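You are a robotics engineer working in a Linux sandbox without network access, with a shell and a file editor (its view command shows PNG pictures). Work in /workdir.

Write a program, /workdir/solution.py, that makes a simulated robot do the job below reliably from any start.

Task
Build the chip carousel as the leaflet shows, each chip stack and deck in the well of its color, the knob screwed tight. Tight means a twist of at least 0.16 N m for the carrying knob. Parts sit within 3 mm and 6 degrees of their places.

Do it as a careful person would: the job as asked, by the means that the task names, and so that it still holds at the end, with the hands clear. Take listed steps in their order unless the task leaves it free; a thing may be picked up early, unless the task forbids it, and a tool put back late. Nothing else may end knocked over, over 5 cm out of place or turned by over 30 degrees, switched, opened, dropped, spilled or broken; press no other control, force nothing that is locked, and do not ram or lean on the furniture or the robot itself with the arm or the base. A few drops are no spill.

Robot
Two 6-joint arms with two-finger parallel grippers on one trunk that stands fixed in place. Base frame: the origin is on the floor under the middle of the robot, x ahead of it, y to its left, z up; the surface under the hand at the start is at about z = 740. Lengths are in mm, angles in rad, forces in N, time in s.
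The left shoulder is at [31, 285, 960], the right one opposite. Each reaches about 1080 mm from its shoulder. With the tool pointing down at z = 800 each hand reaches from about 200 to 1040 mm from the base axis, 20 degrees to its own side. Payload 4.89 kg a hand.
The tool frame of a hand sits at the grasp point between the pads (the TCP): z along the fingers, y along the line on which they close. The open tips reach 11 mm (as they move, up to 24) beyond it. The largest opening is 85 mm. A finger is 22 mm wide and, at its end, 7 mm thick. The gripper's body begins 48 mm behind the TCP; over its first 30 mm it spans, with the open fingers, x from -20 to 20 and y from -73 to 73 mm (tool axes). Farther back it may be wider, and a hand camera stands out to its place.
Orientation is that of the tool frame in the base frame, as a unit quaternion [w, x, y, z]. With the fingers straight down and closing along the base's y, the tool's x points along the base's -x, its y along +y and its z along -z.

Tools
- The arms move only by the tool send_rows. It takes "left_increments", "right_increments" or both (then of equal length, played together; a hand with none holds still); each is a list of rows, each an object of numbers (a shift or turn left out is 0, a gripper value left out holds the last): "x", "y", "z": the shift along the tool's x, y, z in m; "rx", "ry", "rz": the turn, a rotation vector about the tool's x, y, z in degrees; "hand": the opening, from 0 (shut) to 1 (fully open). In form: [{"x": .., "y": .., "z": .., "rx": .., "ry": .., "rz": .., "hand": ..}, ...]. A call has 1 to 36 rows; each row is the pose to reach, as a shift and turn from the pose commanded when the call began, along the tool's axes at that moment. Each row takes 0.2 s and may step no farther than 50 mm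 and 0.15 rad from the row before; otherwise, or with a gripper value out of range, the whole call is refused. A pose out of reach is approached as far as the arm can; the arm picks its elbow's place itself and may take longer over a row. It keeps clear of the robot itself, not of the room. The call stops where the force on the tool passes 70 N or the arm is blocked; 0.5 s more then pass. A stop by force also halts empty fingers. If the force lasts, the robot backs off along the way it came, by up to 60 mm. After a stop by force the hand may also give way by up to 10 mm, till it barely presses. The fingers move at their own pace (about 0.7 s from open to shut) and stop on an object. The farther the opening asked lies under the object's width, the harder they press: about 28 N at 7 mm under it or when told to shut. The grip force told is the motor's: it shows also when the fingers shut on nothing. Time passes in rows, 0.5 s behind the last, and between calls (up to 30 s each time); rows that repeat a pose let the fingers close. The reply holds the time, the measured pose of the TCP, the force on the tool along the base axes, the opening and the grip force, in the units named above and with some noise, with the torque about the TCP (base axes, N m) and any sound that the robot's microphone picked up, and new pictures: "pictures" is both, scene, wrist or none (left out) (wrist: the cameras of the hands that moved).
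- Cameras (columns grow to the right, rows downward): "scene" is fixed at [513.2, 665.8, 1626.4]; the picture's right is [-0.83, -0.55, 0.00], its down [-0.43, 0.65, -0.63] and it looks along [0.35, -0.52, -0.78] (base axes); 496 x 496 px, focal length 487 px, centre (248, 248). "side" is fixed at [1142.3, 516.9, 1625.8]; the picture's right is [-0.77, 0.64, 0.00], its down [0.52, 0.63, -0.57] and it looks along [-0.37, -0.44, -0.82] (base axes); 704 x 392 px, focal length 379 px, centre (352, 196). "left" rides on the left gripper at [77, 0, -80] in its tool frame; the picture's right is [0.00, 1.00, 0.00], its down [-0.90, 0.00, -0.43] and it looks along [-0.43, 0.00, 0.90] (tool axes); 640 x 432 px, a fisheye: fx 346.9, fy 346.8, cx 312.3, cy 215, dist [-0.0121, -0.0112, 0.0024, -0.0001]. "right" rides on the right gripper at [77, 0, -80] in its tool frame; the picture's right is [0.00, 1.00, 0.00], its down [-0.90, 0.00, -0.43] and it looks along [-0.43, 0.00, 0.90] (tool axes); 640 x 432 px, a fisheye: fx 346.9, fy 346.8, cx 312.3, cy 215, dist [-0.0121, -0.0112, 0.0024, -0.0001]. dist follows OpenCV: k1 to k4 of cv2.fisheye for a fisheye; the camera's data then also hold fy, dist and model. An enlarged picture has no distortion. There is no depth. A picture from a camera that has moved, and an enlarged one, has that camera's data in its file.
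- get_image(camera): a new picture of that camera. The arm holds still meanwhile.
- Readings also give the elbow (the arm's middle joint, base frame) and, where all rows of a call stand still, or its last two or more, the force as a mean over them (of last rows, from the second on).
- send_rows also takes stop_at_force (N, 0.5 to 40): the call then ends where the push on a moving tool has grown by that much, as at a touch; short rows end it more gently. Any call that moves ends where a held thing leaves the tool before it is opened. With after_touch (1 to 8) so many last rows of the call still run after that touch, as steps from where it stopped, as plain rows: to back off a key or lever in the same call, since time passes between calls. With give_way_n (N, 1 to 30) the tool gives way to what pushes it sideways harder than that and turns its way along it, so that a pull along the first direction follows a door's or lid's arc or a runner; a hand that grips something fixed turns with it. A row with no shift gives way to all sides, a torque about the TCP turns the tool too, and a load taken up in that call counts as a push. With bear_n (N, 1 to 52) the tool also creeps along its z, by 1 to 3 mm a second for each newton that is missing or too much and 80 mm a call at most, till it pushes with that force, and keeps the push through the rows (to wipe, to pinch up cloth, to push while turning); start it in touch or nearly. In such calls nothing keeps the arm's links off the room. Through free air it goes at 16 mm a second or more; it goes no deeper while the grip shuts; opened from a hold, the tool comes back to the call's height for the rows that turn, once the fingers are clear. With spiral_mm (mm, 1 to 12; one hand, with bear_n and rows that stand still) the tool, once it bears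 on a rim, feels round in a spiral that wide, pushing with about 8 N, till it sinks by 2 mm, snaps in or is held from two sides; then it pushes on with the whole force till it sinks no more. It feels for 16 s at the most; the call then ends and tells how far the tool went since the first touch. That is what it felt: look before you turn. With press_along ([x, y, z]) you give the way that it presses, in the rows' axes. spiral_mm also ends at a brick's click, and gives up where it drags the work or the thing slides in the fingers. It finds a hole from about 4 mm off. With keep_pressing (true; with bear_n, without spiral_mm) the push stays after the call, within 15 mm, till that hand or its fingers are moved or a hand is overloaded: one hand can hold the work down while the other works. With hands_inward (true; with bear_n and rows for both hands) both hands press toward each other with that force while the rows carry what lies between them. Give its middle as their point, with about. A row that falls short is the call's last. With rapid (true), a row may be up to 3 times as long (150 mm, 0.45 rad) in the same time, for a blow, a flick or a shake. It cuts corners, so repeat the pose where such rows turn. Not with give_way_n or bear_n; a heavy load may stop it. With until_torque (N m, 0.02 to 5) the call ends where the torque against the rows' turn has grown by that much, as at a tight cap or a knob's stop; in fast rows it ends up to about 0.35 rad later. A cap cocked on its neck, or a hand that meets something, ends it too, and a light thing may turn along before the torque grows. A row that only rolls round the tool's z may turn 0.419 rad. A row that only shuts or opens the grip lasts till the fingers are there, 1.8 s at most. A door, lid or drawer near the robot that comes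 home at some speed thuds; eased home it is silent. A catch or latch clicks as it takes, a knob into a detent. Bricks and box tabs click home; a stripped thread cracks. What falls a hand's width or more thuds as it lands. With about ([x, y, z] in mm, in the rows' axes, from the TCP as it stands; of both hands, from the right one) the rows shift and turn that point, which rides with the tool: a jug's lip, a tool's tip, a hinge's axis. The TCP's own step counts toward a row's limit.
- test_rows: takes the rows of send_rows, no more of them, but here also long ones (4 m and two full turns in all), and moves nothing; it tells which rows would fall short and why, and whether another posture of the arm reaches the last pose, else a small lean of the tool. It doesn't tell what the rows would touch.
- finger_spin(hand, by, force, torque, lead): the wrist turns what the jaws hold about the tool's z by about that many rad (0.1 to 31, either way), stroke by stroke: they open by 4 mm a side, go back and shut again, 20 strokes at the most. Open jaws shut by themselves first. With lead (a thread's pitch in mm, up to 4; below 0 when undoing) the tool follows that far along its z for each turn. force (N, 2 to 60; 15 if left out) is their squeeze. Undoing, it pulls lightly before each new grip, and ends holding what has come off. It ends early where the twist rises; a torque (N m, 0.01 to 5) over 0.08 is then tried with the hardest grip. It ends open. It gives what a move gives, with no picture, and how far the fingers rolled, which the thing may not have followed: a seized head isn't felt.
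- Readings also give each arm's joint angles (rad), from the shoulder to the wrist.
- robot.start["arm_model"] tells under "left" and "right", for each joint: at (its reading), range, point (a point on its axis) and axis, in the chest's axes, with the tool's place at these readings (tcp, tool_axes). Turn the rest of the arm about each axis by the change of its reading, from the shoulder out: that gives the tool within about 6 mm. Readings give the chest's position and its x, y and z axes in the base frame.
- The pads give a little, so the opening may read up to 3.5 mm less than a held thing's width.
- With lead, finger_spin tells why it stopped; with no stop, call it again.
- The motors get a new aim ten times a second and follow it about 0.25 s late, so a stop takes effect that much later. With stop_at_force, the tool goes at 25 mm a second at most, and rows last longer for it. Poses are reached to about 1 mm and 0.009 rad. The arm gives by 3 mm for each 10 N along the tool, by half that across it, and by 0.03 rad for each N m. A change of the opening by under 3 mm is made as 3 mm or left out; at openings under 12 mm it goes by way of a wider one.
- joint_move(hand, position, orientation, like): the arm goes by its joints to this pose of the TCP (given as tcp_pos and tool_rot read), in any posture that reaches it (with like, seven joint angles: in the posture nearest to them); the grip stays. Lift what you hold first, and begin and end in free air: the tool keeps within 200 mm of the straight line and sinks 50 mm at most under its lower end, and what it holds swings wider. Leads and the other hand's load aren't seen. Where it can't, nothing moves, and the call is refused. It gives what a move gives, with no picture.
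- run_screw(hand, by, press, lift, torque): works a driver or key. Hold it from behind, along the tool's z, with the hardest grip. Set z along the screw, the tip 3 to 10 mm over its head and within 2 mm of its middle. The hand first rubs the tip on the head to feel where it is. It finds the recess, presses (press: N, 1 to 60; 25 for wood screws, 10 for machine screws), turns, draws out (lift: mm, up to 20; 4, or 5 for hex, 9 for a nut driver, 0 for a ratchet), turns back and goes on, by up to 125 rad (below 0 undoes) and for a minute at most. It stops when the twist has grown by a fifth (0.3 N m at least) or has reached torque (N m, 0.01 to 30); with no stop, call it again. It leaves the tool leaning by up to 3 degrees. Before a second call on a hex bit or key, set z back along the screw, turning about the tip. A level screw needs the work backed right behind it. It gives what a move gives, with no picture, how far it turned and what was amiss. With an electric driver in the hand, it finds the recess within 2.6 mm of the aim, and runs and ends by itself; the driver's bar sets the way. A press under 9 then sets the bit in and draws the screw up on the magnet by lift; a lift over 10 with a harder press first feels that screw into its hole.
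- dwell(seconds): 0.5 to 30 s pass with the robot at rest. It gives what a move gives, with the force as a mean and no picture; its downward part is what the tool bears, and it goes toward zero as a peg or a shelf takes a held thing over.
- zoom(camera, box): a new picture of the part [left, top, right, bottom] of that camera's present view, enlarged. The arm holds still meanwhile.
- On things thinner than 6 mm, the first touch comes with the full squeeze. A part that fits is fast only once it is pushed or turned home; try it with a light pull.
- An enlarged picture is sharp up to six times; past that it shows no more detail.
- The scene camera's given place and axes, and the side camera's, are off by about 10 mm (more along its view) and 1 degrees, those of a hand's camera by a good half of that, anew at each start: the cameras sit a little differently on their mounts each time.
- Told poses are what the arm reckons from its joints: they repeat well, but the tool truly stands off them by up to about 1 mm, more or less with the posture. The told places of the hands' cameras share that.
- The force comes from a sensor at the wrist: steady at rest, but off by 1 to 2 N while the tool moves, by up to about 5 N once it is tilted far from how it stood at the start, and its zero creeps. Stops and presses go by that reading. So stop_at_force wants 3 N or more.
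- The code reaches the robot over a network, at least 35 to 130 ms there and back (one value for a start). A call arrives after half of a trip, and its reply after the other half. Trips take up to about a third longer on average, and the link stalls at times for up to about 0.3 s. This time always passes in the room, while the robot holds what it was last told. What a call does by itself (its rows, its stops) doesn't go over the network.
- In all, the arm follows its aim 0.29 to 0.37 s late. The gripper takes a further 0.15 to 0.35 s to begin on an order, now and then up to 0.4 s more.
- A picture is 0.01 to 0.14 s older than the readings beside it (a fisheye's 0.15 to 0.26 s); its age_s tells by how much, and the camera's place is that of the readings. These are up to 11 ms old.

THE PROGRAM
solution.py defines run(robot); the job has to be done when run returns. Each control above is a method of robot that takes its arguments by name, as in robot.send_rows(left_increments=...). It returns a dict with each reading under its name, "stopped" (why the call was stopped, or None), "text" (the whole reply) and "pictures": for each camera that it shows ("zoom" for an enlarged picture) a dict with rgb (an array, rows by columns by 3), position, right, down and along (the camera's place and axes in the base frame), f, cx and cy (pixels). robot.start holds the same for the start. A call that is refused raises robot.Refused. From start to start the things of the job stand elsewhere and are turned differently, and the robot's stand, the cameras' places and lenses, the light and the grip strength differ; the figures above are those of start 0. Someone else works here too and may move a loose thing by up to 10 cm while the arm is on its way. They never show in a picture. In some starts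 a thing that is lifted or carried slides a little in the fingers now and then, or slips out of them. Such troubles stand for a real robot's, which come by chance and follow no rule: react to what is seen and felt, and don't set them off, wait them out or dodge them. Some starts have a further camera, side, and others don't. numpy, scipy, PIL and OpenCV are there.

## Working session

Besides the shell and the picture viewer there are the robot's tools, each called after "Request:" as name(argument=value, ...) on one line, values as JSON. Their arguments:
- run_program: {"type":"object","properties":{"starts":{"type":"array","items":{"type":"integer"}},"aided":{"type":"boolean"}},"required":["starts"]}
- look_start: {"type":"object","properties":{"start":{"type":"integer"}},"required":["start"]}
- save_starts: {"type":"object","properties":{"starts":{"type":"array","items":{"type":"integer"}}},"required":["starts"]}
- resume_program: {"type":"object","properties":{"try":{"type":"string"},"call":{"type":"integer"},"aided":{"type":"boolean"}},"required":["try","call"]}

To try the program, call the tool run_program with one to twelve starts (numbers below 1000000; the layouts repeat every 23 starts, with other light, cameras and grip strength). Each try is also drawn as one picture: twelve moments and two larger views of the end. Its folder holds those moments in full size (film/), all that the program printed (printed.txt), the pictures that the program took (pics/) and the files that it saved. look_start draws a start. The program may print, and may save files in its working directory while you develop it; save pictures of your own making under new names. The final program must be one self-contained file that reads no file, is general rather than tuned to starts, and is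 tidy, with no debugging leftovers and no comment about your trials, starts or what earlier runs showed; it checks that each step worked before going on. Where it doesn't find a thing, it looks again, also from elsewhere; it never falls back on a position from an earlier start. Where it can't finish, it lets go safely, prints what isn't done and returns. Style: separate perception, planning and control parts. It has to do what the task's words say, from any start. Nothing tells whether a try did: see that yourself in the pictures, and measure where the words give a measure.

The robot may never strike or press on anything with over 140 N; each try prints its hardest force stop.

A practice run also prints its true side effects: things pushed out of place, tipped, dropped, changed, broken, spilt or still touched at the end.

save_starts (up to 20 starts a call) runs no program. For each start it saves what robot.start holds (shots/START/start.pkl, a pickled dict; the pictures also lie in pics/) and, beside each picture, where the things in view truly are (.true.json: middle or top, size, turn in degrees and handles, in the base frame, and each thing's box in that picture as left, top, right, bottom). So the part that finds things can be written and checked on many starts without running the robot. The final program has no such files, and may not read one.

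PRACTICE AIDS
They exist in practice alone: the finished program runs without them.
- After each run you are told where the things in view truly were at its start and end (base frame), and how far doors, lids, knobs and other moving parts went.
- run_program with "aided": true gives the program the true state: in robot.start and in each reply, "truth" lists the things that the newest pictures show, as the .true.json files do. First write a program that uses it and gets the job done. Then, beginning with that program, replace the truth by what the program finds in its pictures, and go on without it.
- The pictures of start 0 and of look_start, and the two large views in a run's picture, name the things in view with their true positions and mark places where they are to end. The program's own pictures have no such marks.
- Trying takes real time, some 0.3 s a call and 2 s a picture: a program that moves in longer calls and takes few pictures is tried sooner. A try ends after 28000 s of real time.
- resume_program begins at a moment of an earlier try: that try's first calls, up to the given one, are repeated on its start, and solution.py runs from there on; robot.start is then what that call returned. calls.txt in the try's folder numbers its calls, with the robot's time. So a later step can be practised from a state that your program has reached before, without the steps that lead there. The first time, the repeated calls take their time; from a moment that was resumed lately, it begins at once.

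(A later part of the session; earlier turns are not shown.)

View /workdir/runs/024_start217/film.png

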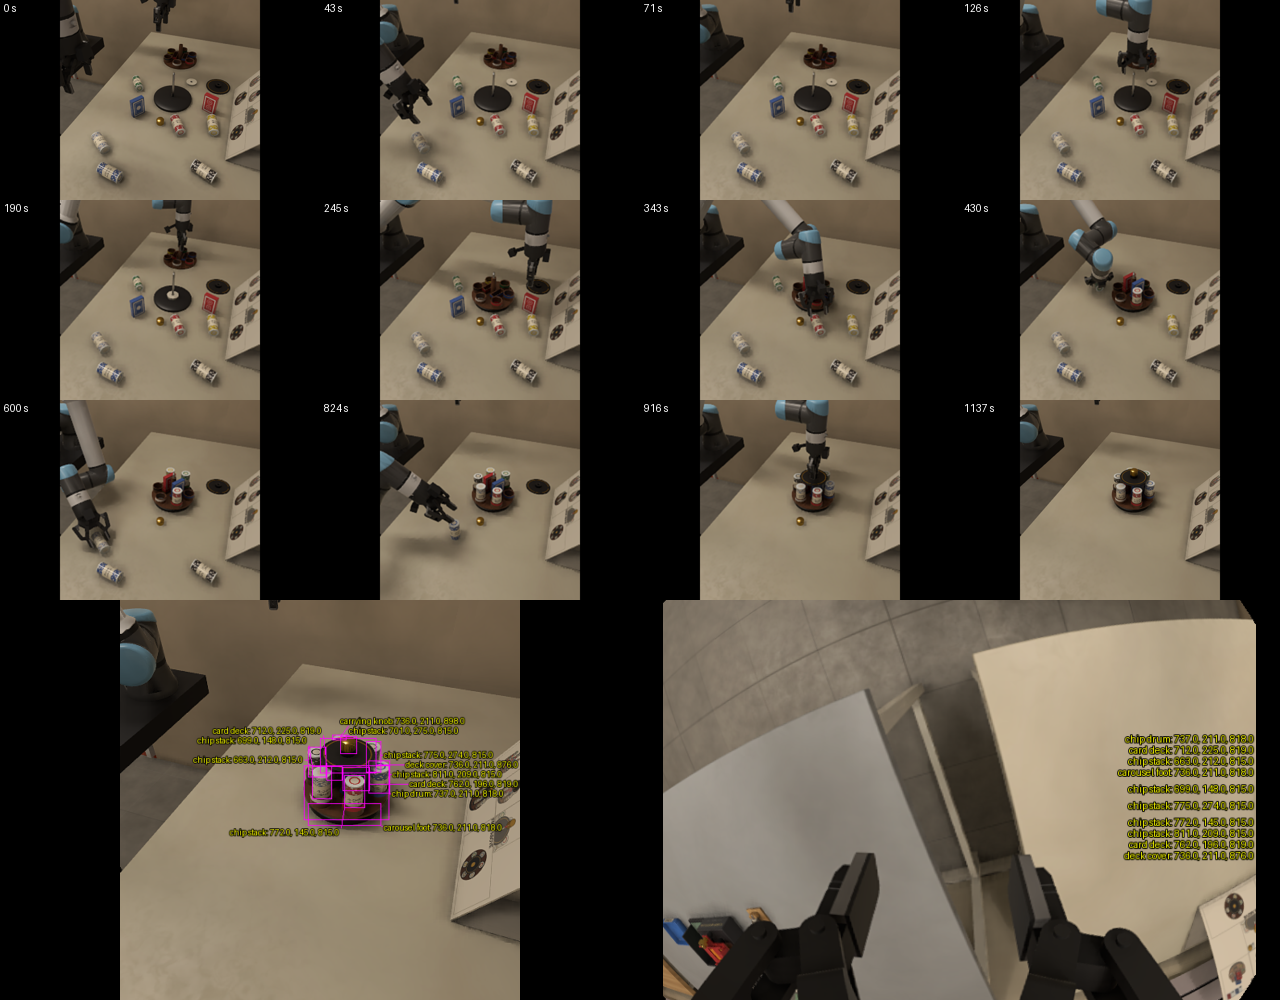

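View /workdir/runs/024_start220/film.png

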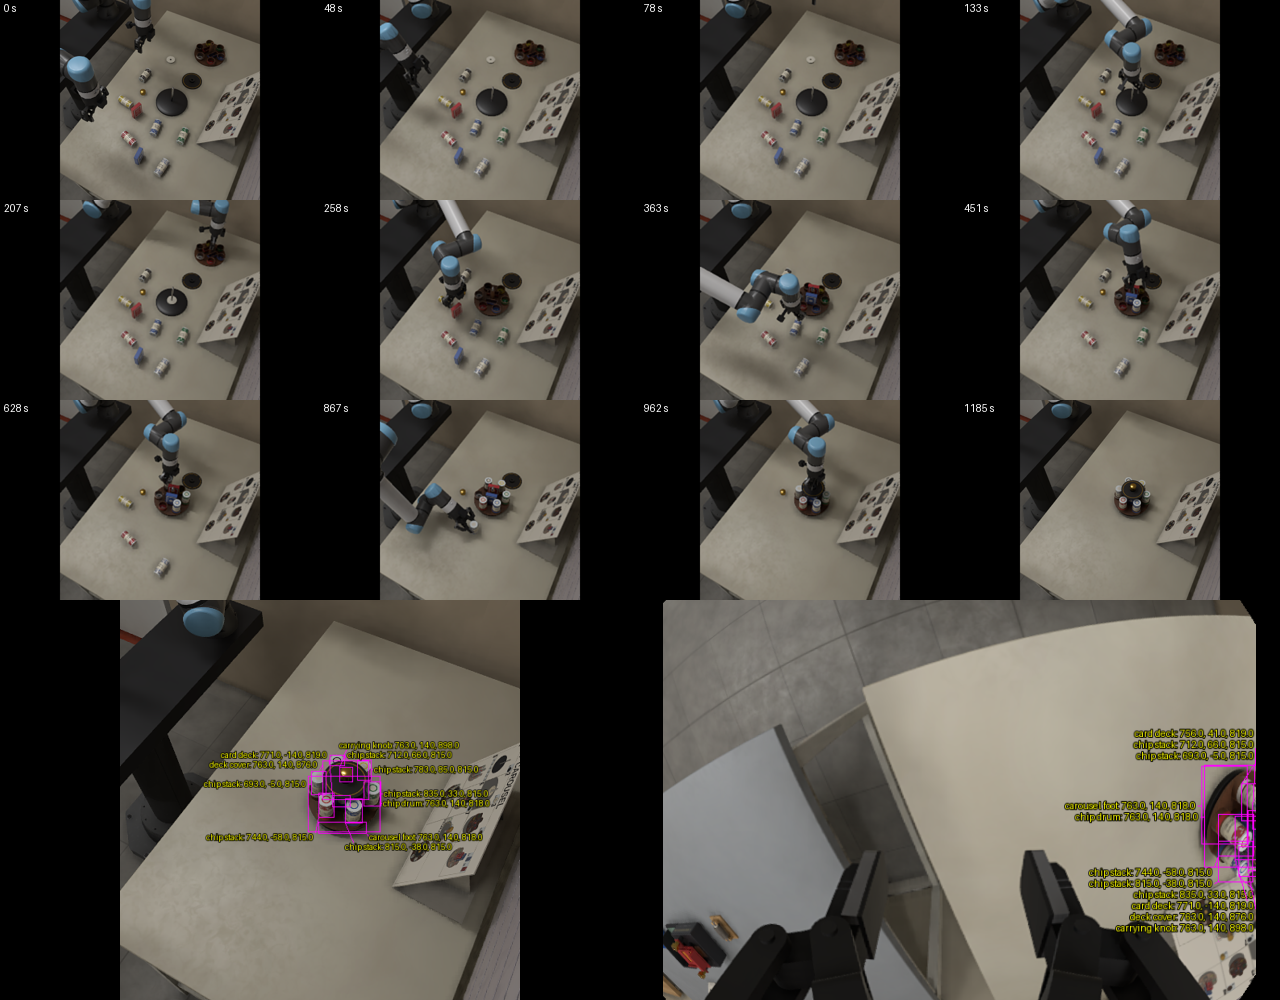

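```bash
cd /workdir && for s in 212 213 214 215 216 217 218 219 220 221 222; do md5sum runs/024_start$s/solution.py; done; grep -n "open(\|truth\|imwrite\|pickle\|\.save(" solution.py; grep -n "print(" solution.py; python3 -c "
from PIL import Image
print(Image.open('runs/024_start217/film.png').size)"
```

```text
4e161fbdf0d03bc28ab26ac6738253bf  runs/024_start212/solution.py
4e161fbdf0d03bc28ab26ac6738253bf  runs/024_start213/solution.py
4e161fbdf0d03bc28ab26ac6738253bf  runs/024_start214/solution.py
4e161fbdf0d03bc28ab26ac6738253bf  runs/024_start215/solution.py
4e161fbdf0d03bc28ab26ac6738253bf  runs/024_start216/solution.py
4e161fbdf0d03bc28ab26ac6738253bf  runs/024_start217/solution.py
4e161fbdf0d03bc28ab26ac6738253bf  runs/024_start218/solution.py
4e161fbdf0d03bc28ab26ac6738253bf  runs/024_start219/solution.py
4e161fbdf0d03bc28ab26ac6738253bf  runs/024_start220/solution.py
4e161fbdf0d03bc28ab26ac6738253bf  runs/024_start221/solution.py
4e161fbdf0d03bc28ab26ac6738253bf  runs/024_start222/solution.py
1963:                print(f"{part.name}: {trouble}")
1995:            print(f"Stopped: {reason}")
1997:    print("Not done: " + ", ".join(left) if left else "The carousel is built and its knob is tight.")
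(1280, 1000)
```

```bash
cd /workdir && python3 - <<'E'
from PIL import Image, ImageDraw
import glob
S=[212,213,214,215,216,218,219,221,222]
for k in range(3):
    W=Image.new('RGB',(2400//1,800))
    for i,s in enumerate(S[3*k:3*k+3]):
        im=Image.open(f'runs/024_start{s}/film.png').convert('RGB').crop((120,600,520,1000)).resize((800,800),Image.LANCZOS)
        ImageDraw.Draw(im).text((5,5),str(s),fill='white')
        W.paste(im,(800*i,0))
    W.save(f'tmp/end024_{k}.png')
E
ls runs/024_start212/pics | tail -12; grep -n zoom runs/024_start212/calls.txt | tail -8
```

```text
580_zoom.json
580_zoom.png
586_zoom.json
586_zoom.png
587_zoom.json
587_zoom.png
590_zoom.json
590_zoom.png
591_zoom.json
591_zoom.png
600_zoom.json
600_zoom.png
523:523 983.0 s zoom
526:526 986.0 s zoom
529:529 991.2 s zoom
535:535 1001.0 s zoom
536:536 1001.6 s zoom
539:539 1004.8 s zoom
540:540 1005.3 s zoom
547:547 1183.7 s zoom
```

View /workdir/tmp/end024_0.png

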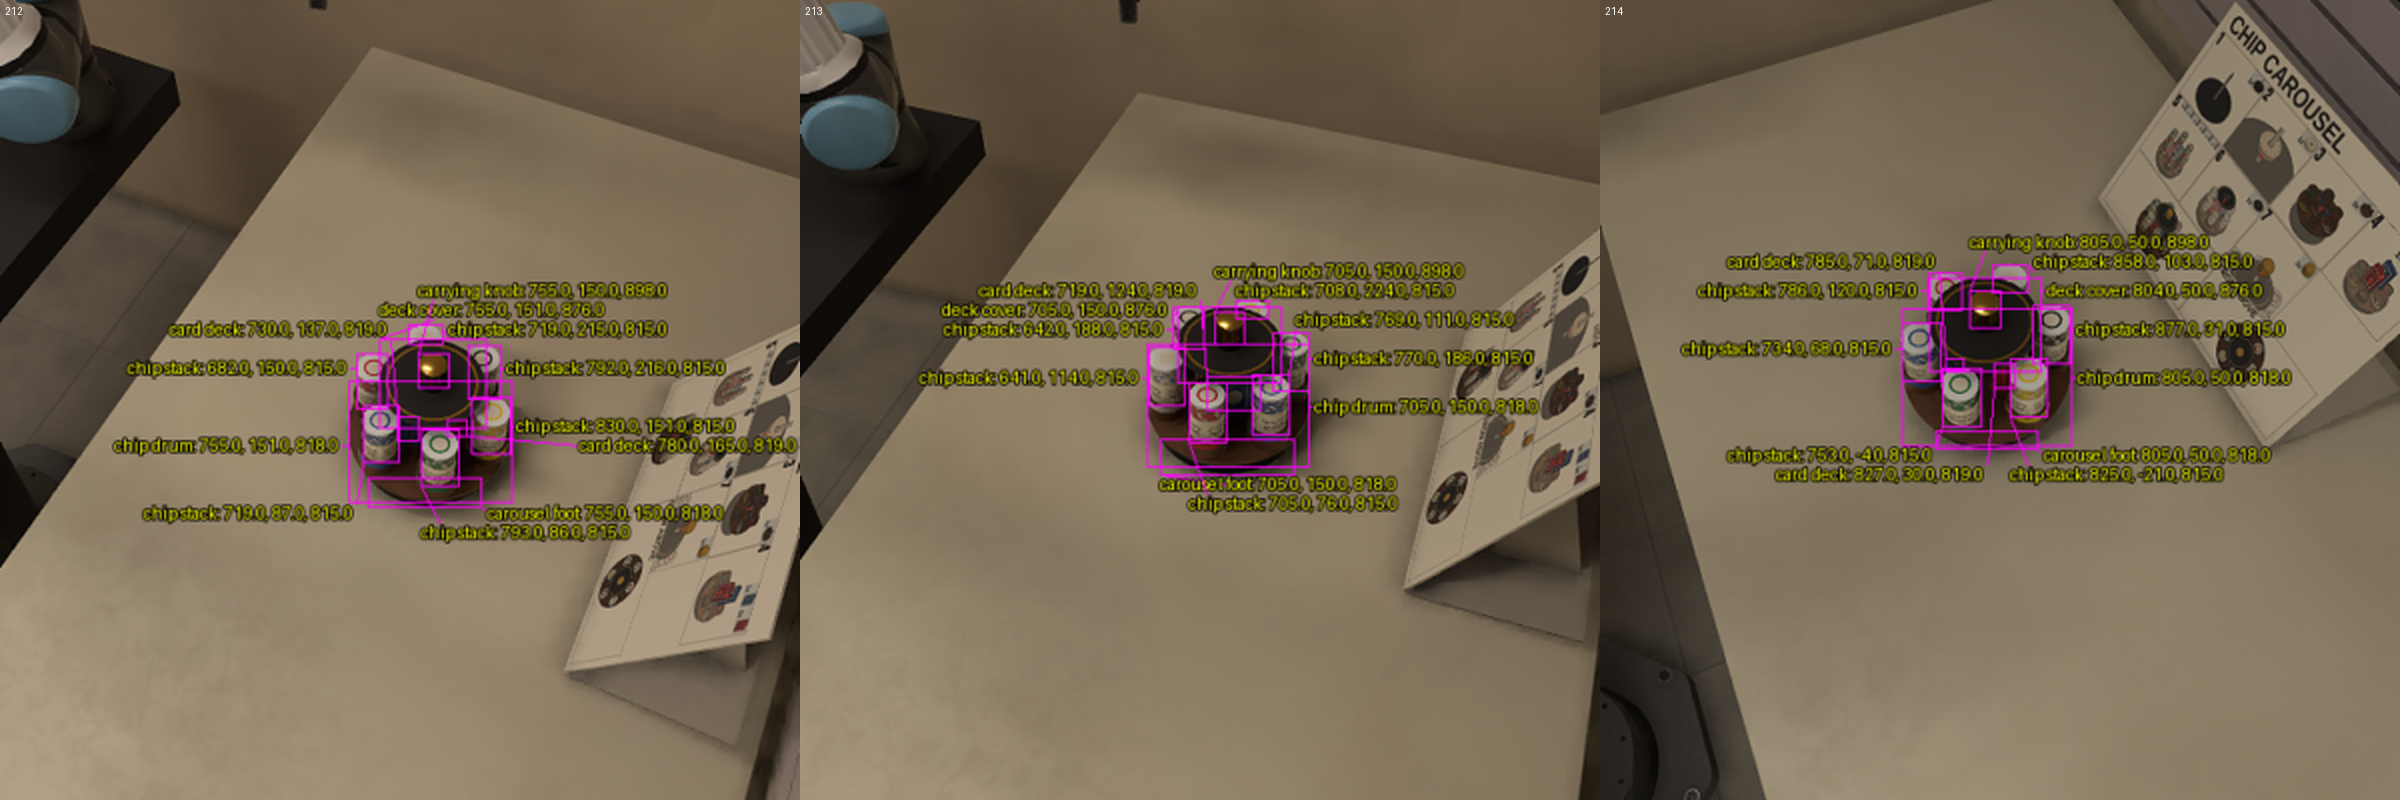

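View /workdir/tmp/end024_1.png

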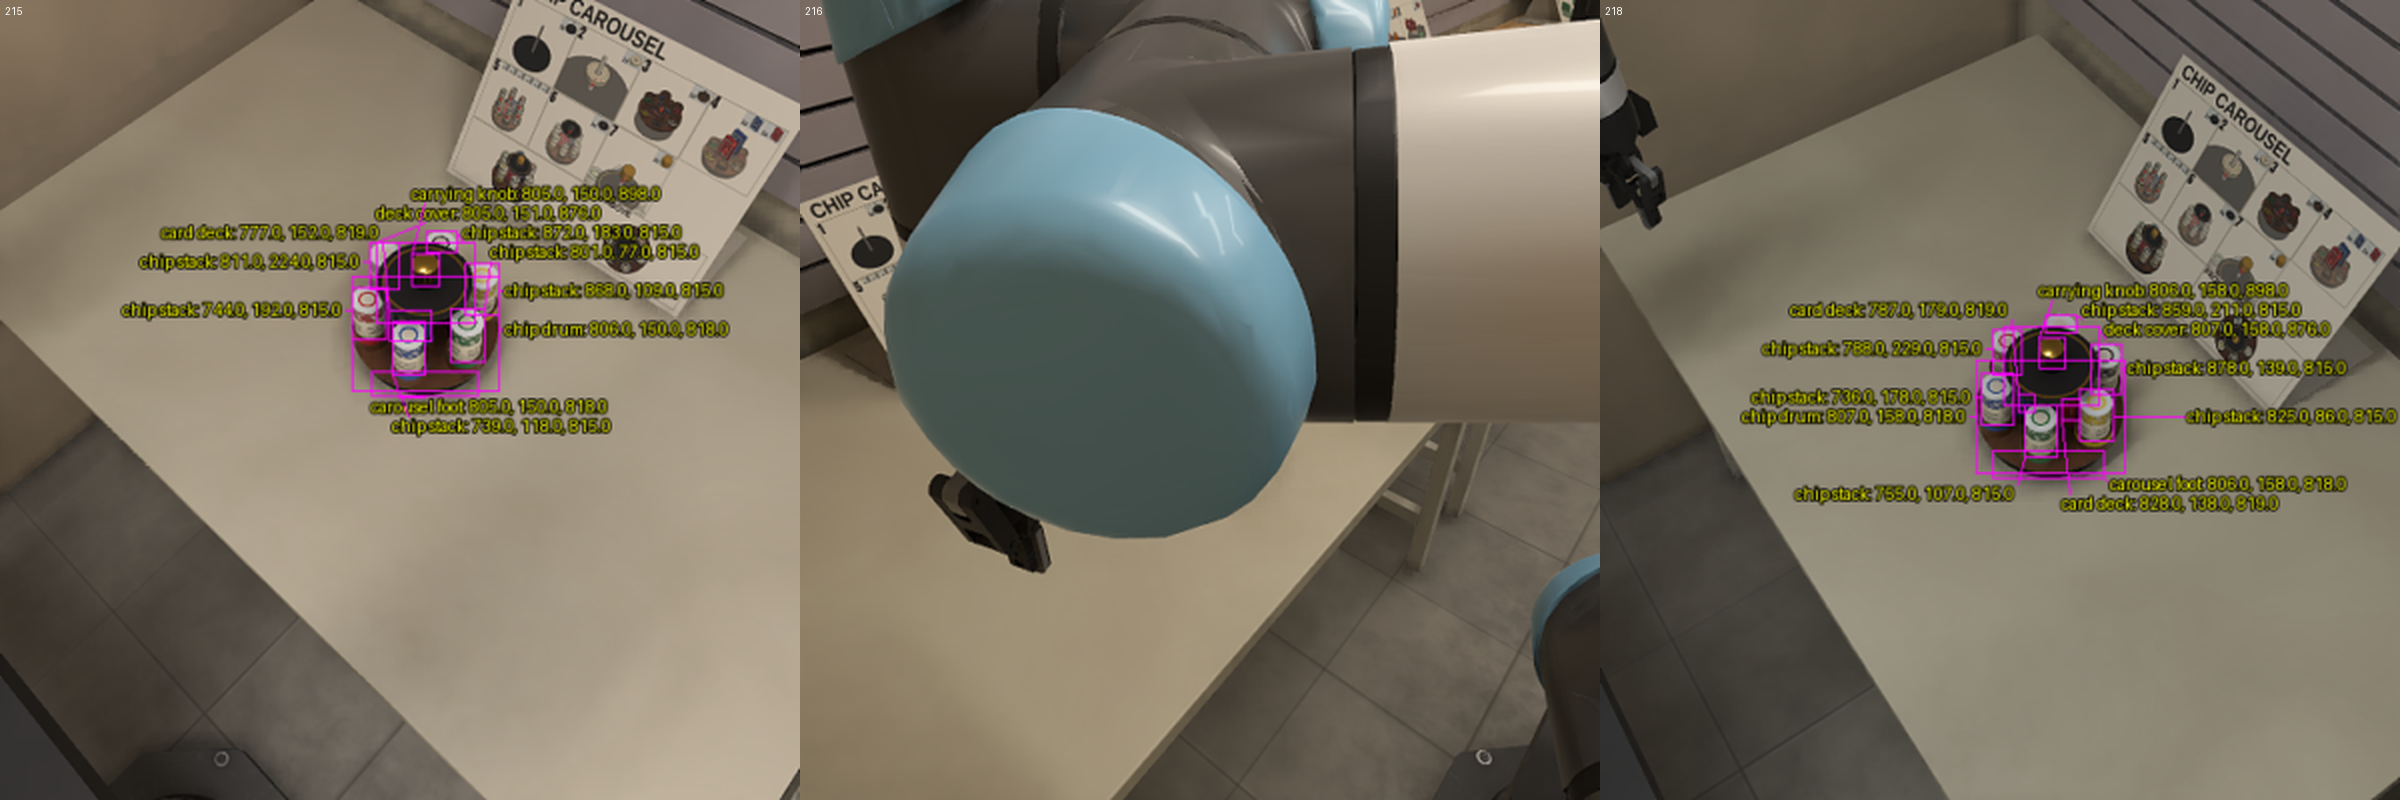

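View /workdir/tmp/end024_2.png

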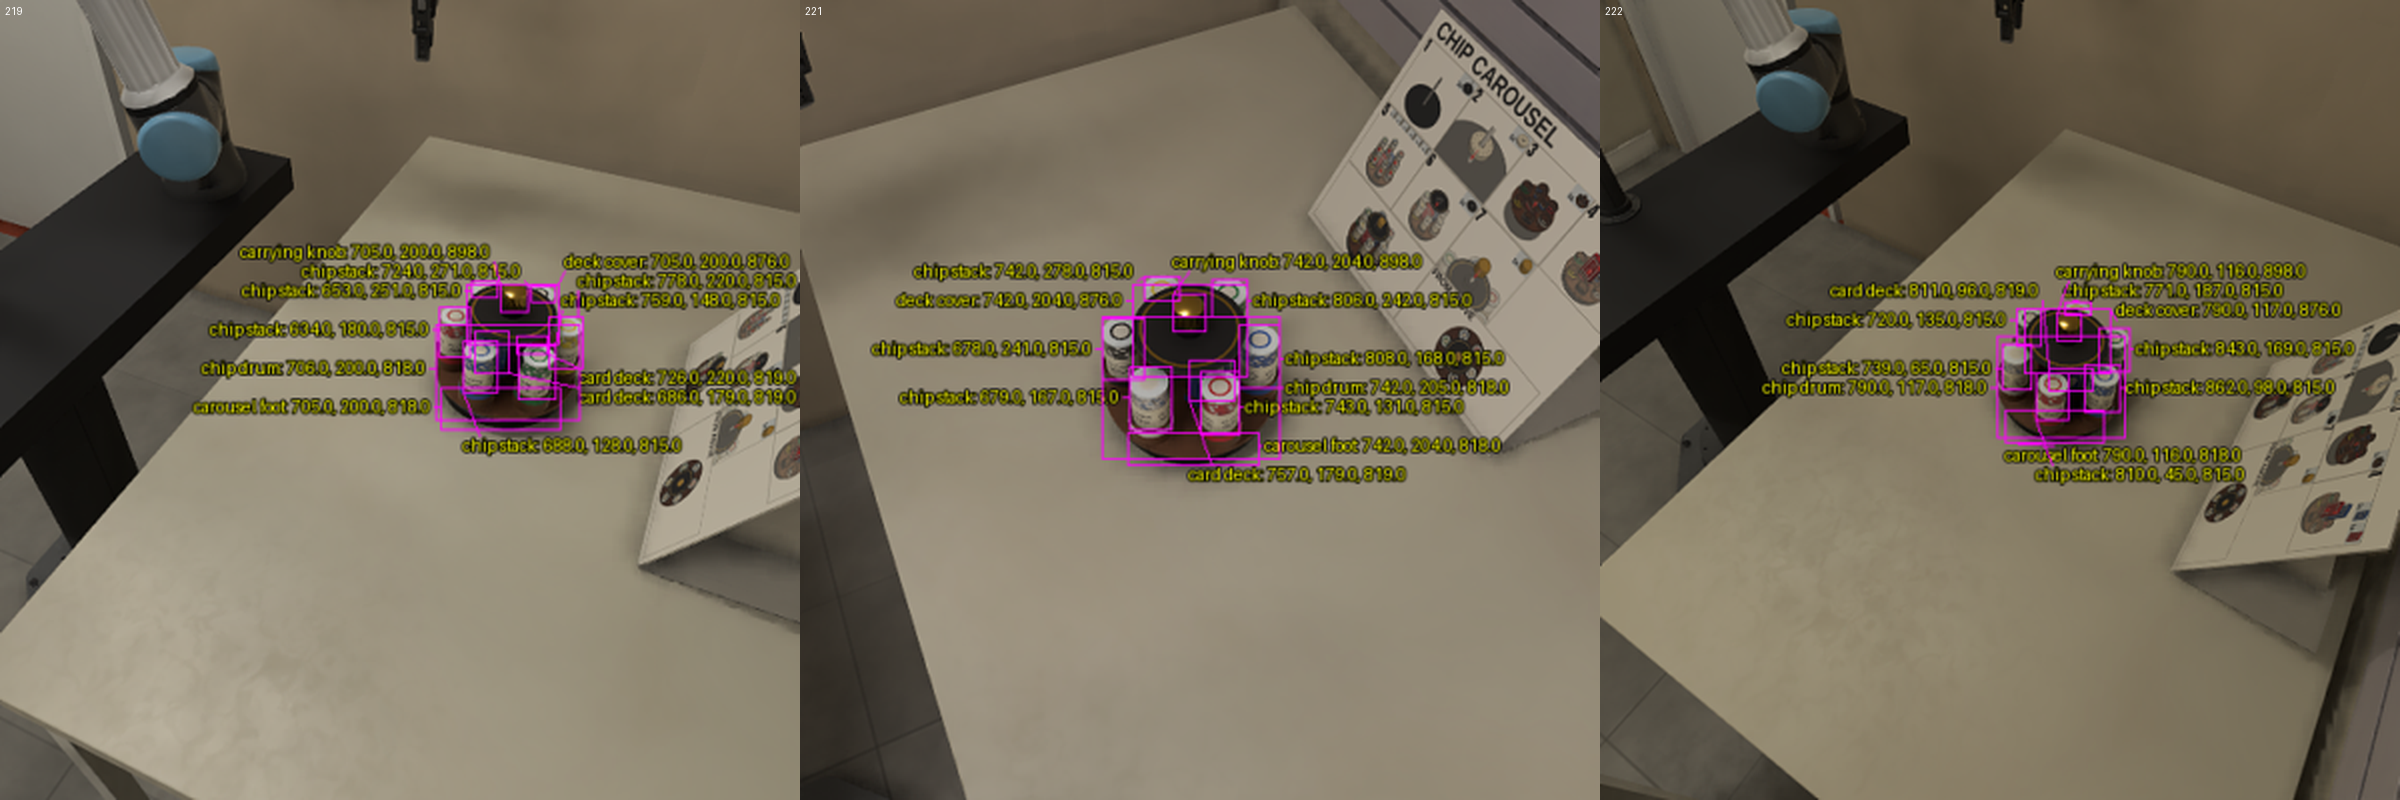

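```bash
cd /workdir && python3 - <<'E'
import numpy as np, glob
from PIL import Image, ImageDraw
D={212:((755,150),(755,151),[(719,215),(682,150),(792,216),(830,151),(719,87),(793,86)],[(730,137),(780,165)]),
213:((705,150),(705,150),[(708,224),(642,188),(769,111),(770,186),(641,114),(705,76)],[(719,124)]),
214:((805,50),(805,50),[(858,103),(786,120),(877,31),(734,68),(753,-4),(825,-21)],[(785,71),(827,30)]),
215:((805,150),(806,150),[(872,183),(801,77),(811,224),(868,109),(744,192),(739,118)],[(777,152)]),
217:((736,211),(737,211),[(701,275),(699,148),(663,212),(775,274),(811,209),(772,145)],[(712,225),(762,196)]),
218:((806,158),(807,158),[(859,211),(788,229),(878,139),(736,178),(825,86),(755,107)],[(787,179),(828,138)]),
219:((705,200),(706,200),[(724,271),(653,251),(778,220),(759,148),(634,180),(688,128)],[(726,220),(686,179)]),
220:((763,14),(763,14),[(712,66),(783,85),(693,-5),(835,33),(744,-58),(815,-38)],[(771,-14),(756,41)]),
221:((742,204),(742,205),[(742,278),(806,242),(678,241),(808,168),(679,167),(743,131)],[(757,179)]),
222:((790,116),(790,117),[(771,187),(720,135),(843,169),(739,65),(862,98),(810,45)],[(811,96)])}
for s,(f,d,st,dk) in D.items():
    z=np.array([complex(*p) for p in st])-complex(*d); k=np.array([complex(*p) for p in dk])-complex(*d)
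    y=np.angle((z**6).sum())/6
    wells=74*np.exp(1j*(y+np.arange(6)*np.pi/3)); slots=29*np.exp(1j*(y+np.pi/6+np.arange(6)*np.pi/3))
    print(s,'stacks %.1f'%abs(z[:,None]-wells).min(1).max(),'decks %.1f'%abs(k[:,None]-slots).min(1).max())
S=range(212,223)
W=Image.new('RGB',(4*500,3*500))
for i,s in enumerate(S):
    p=sorted(glob.glob(f'runs/024_start{s}/pics/*_zoom.png'))[-1]
    im=Image.open(p).convert('RGB'); im.thumbnail((500,500)); ImageDraw.Draw(im).text((5,5),str(s),fill='white')
    W.paste(im,(500*(i%4),500*(i//4)))
W.save('tmp/last024.png')
E
```

```text
212 stacks 1.3 decks 0.6
213 stacks 1.6 decks 0.6
214 stacks 1.5 decks 1.4
215 stacks 0.9 decks 0.1
217 stacks 1.3 decks 1.0
218 stacks 1.2 decks 0.8
219 stacks 0.8 decks 0.8
220 stacks 1.5 decks 1.1
221 stacks 1.7 decks 1.1
222 stacks 1.8 decks 0.7
```

View /workdir/runs/024_start216/film.png

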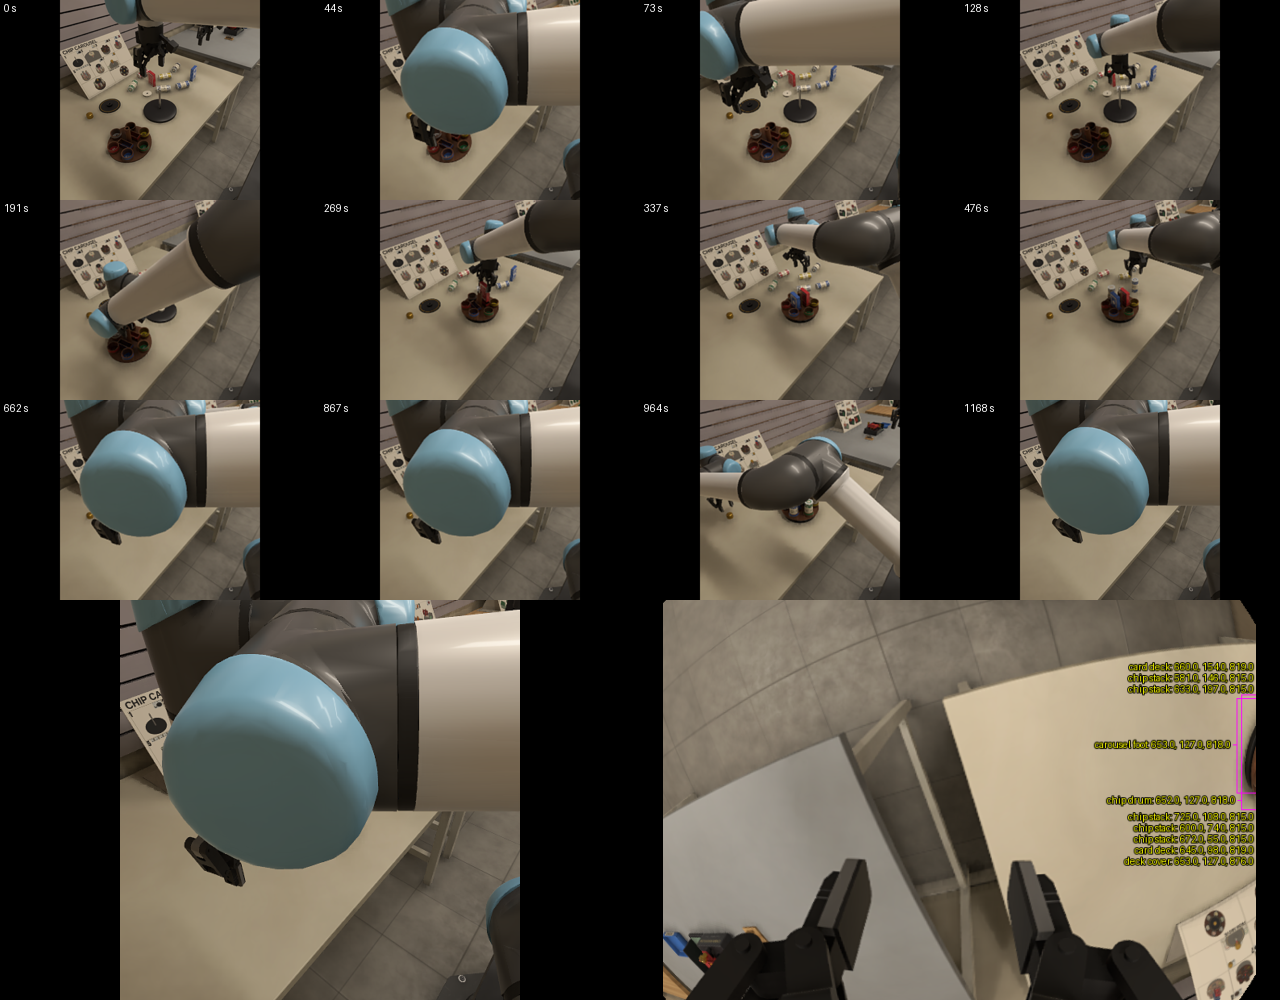

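View /workdir/tmp/last024.png

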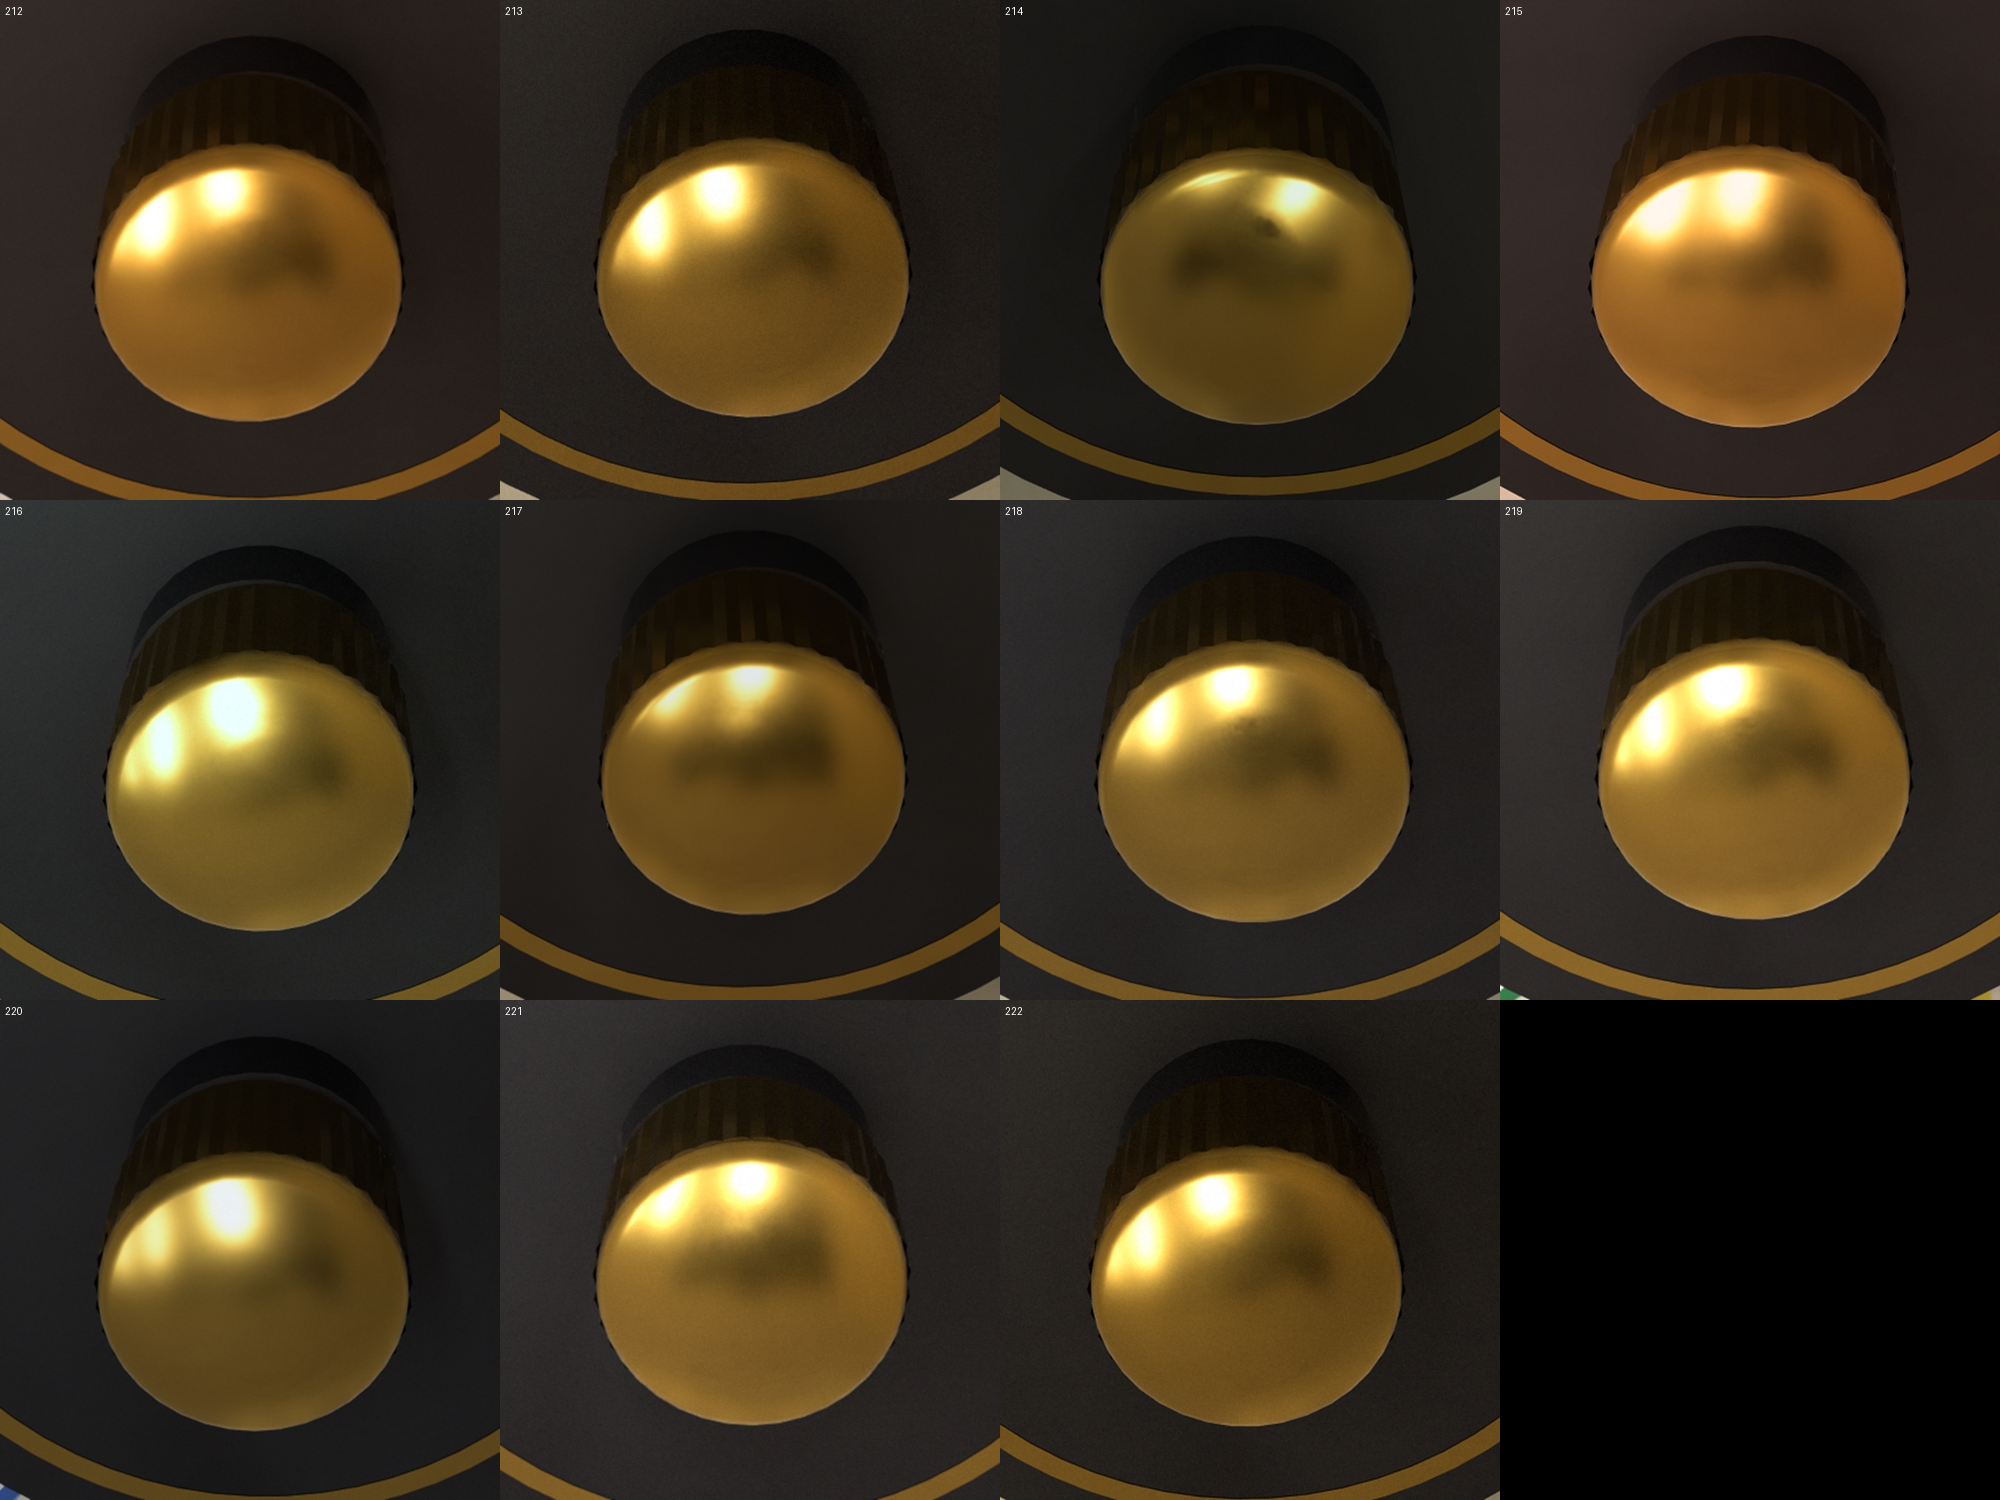

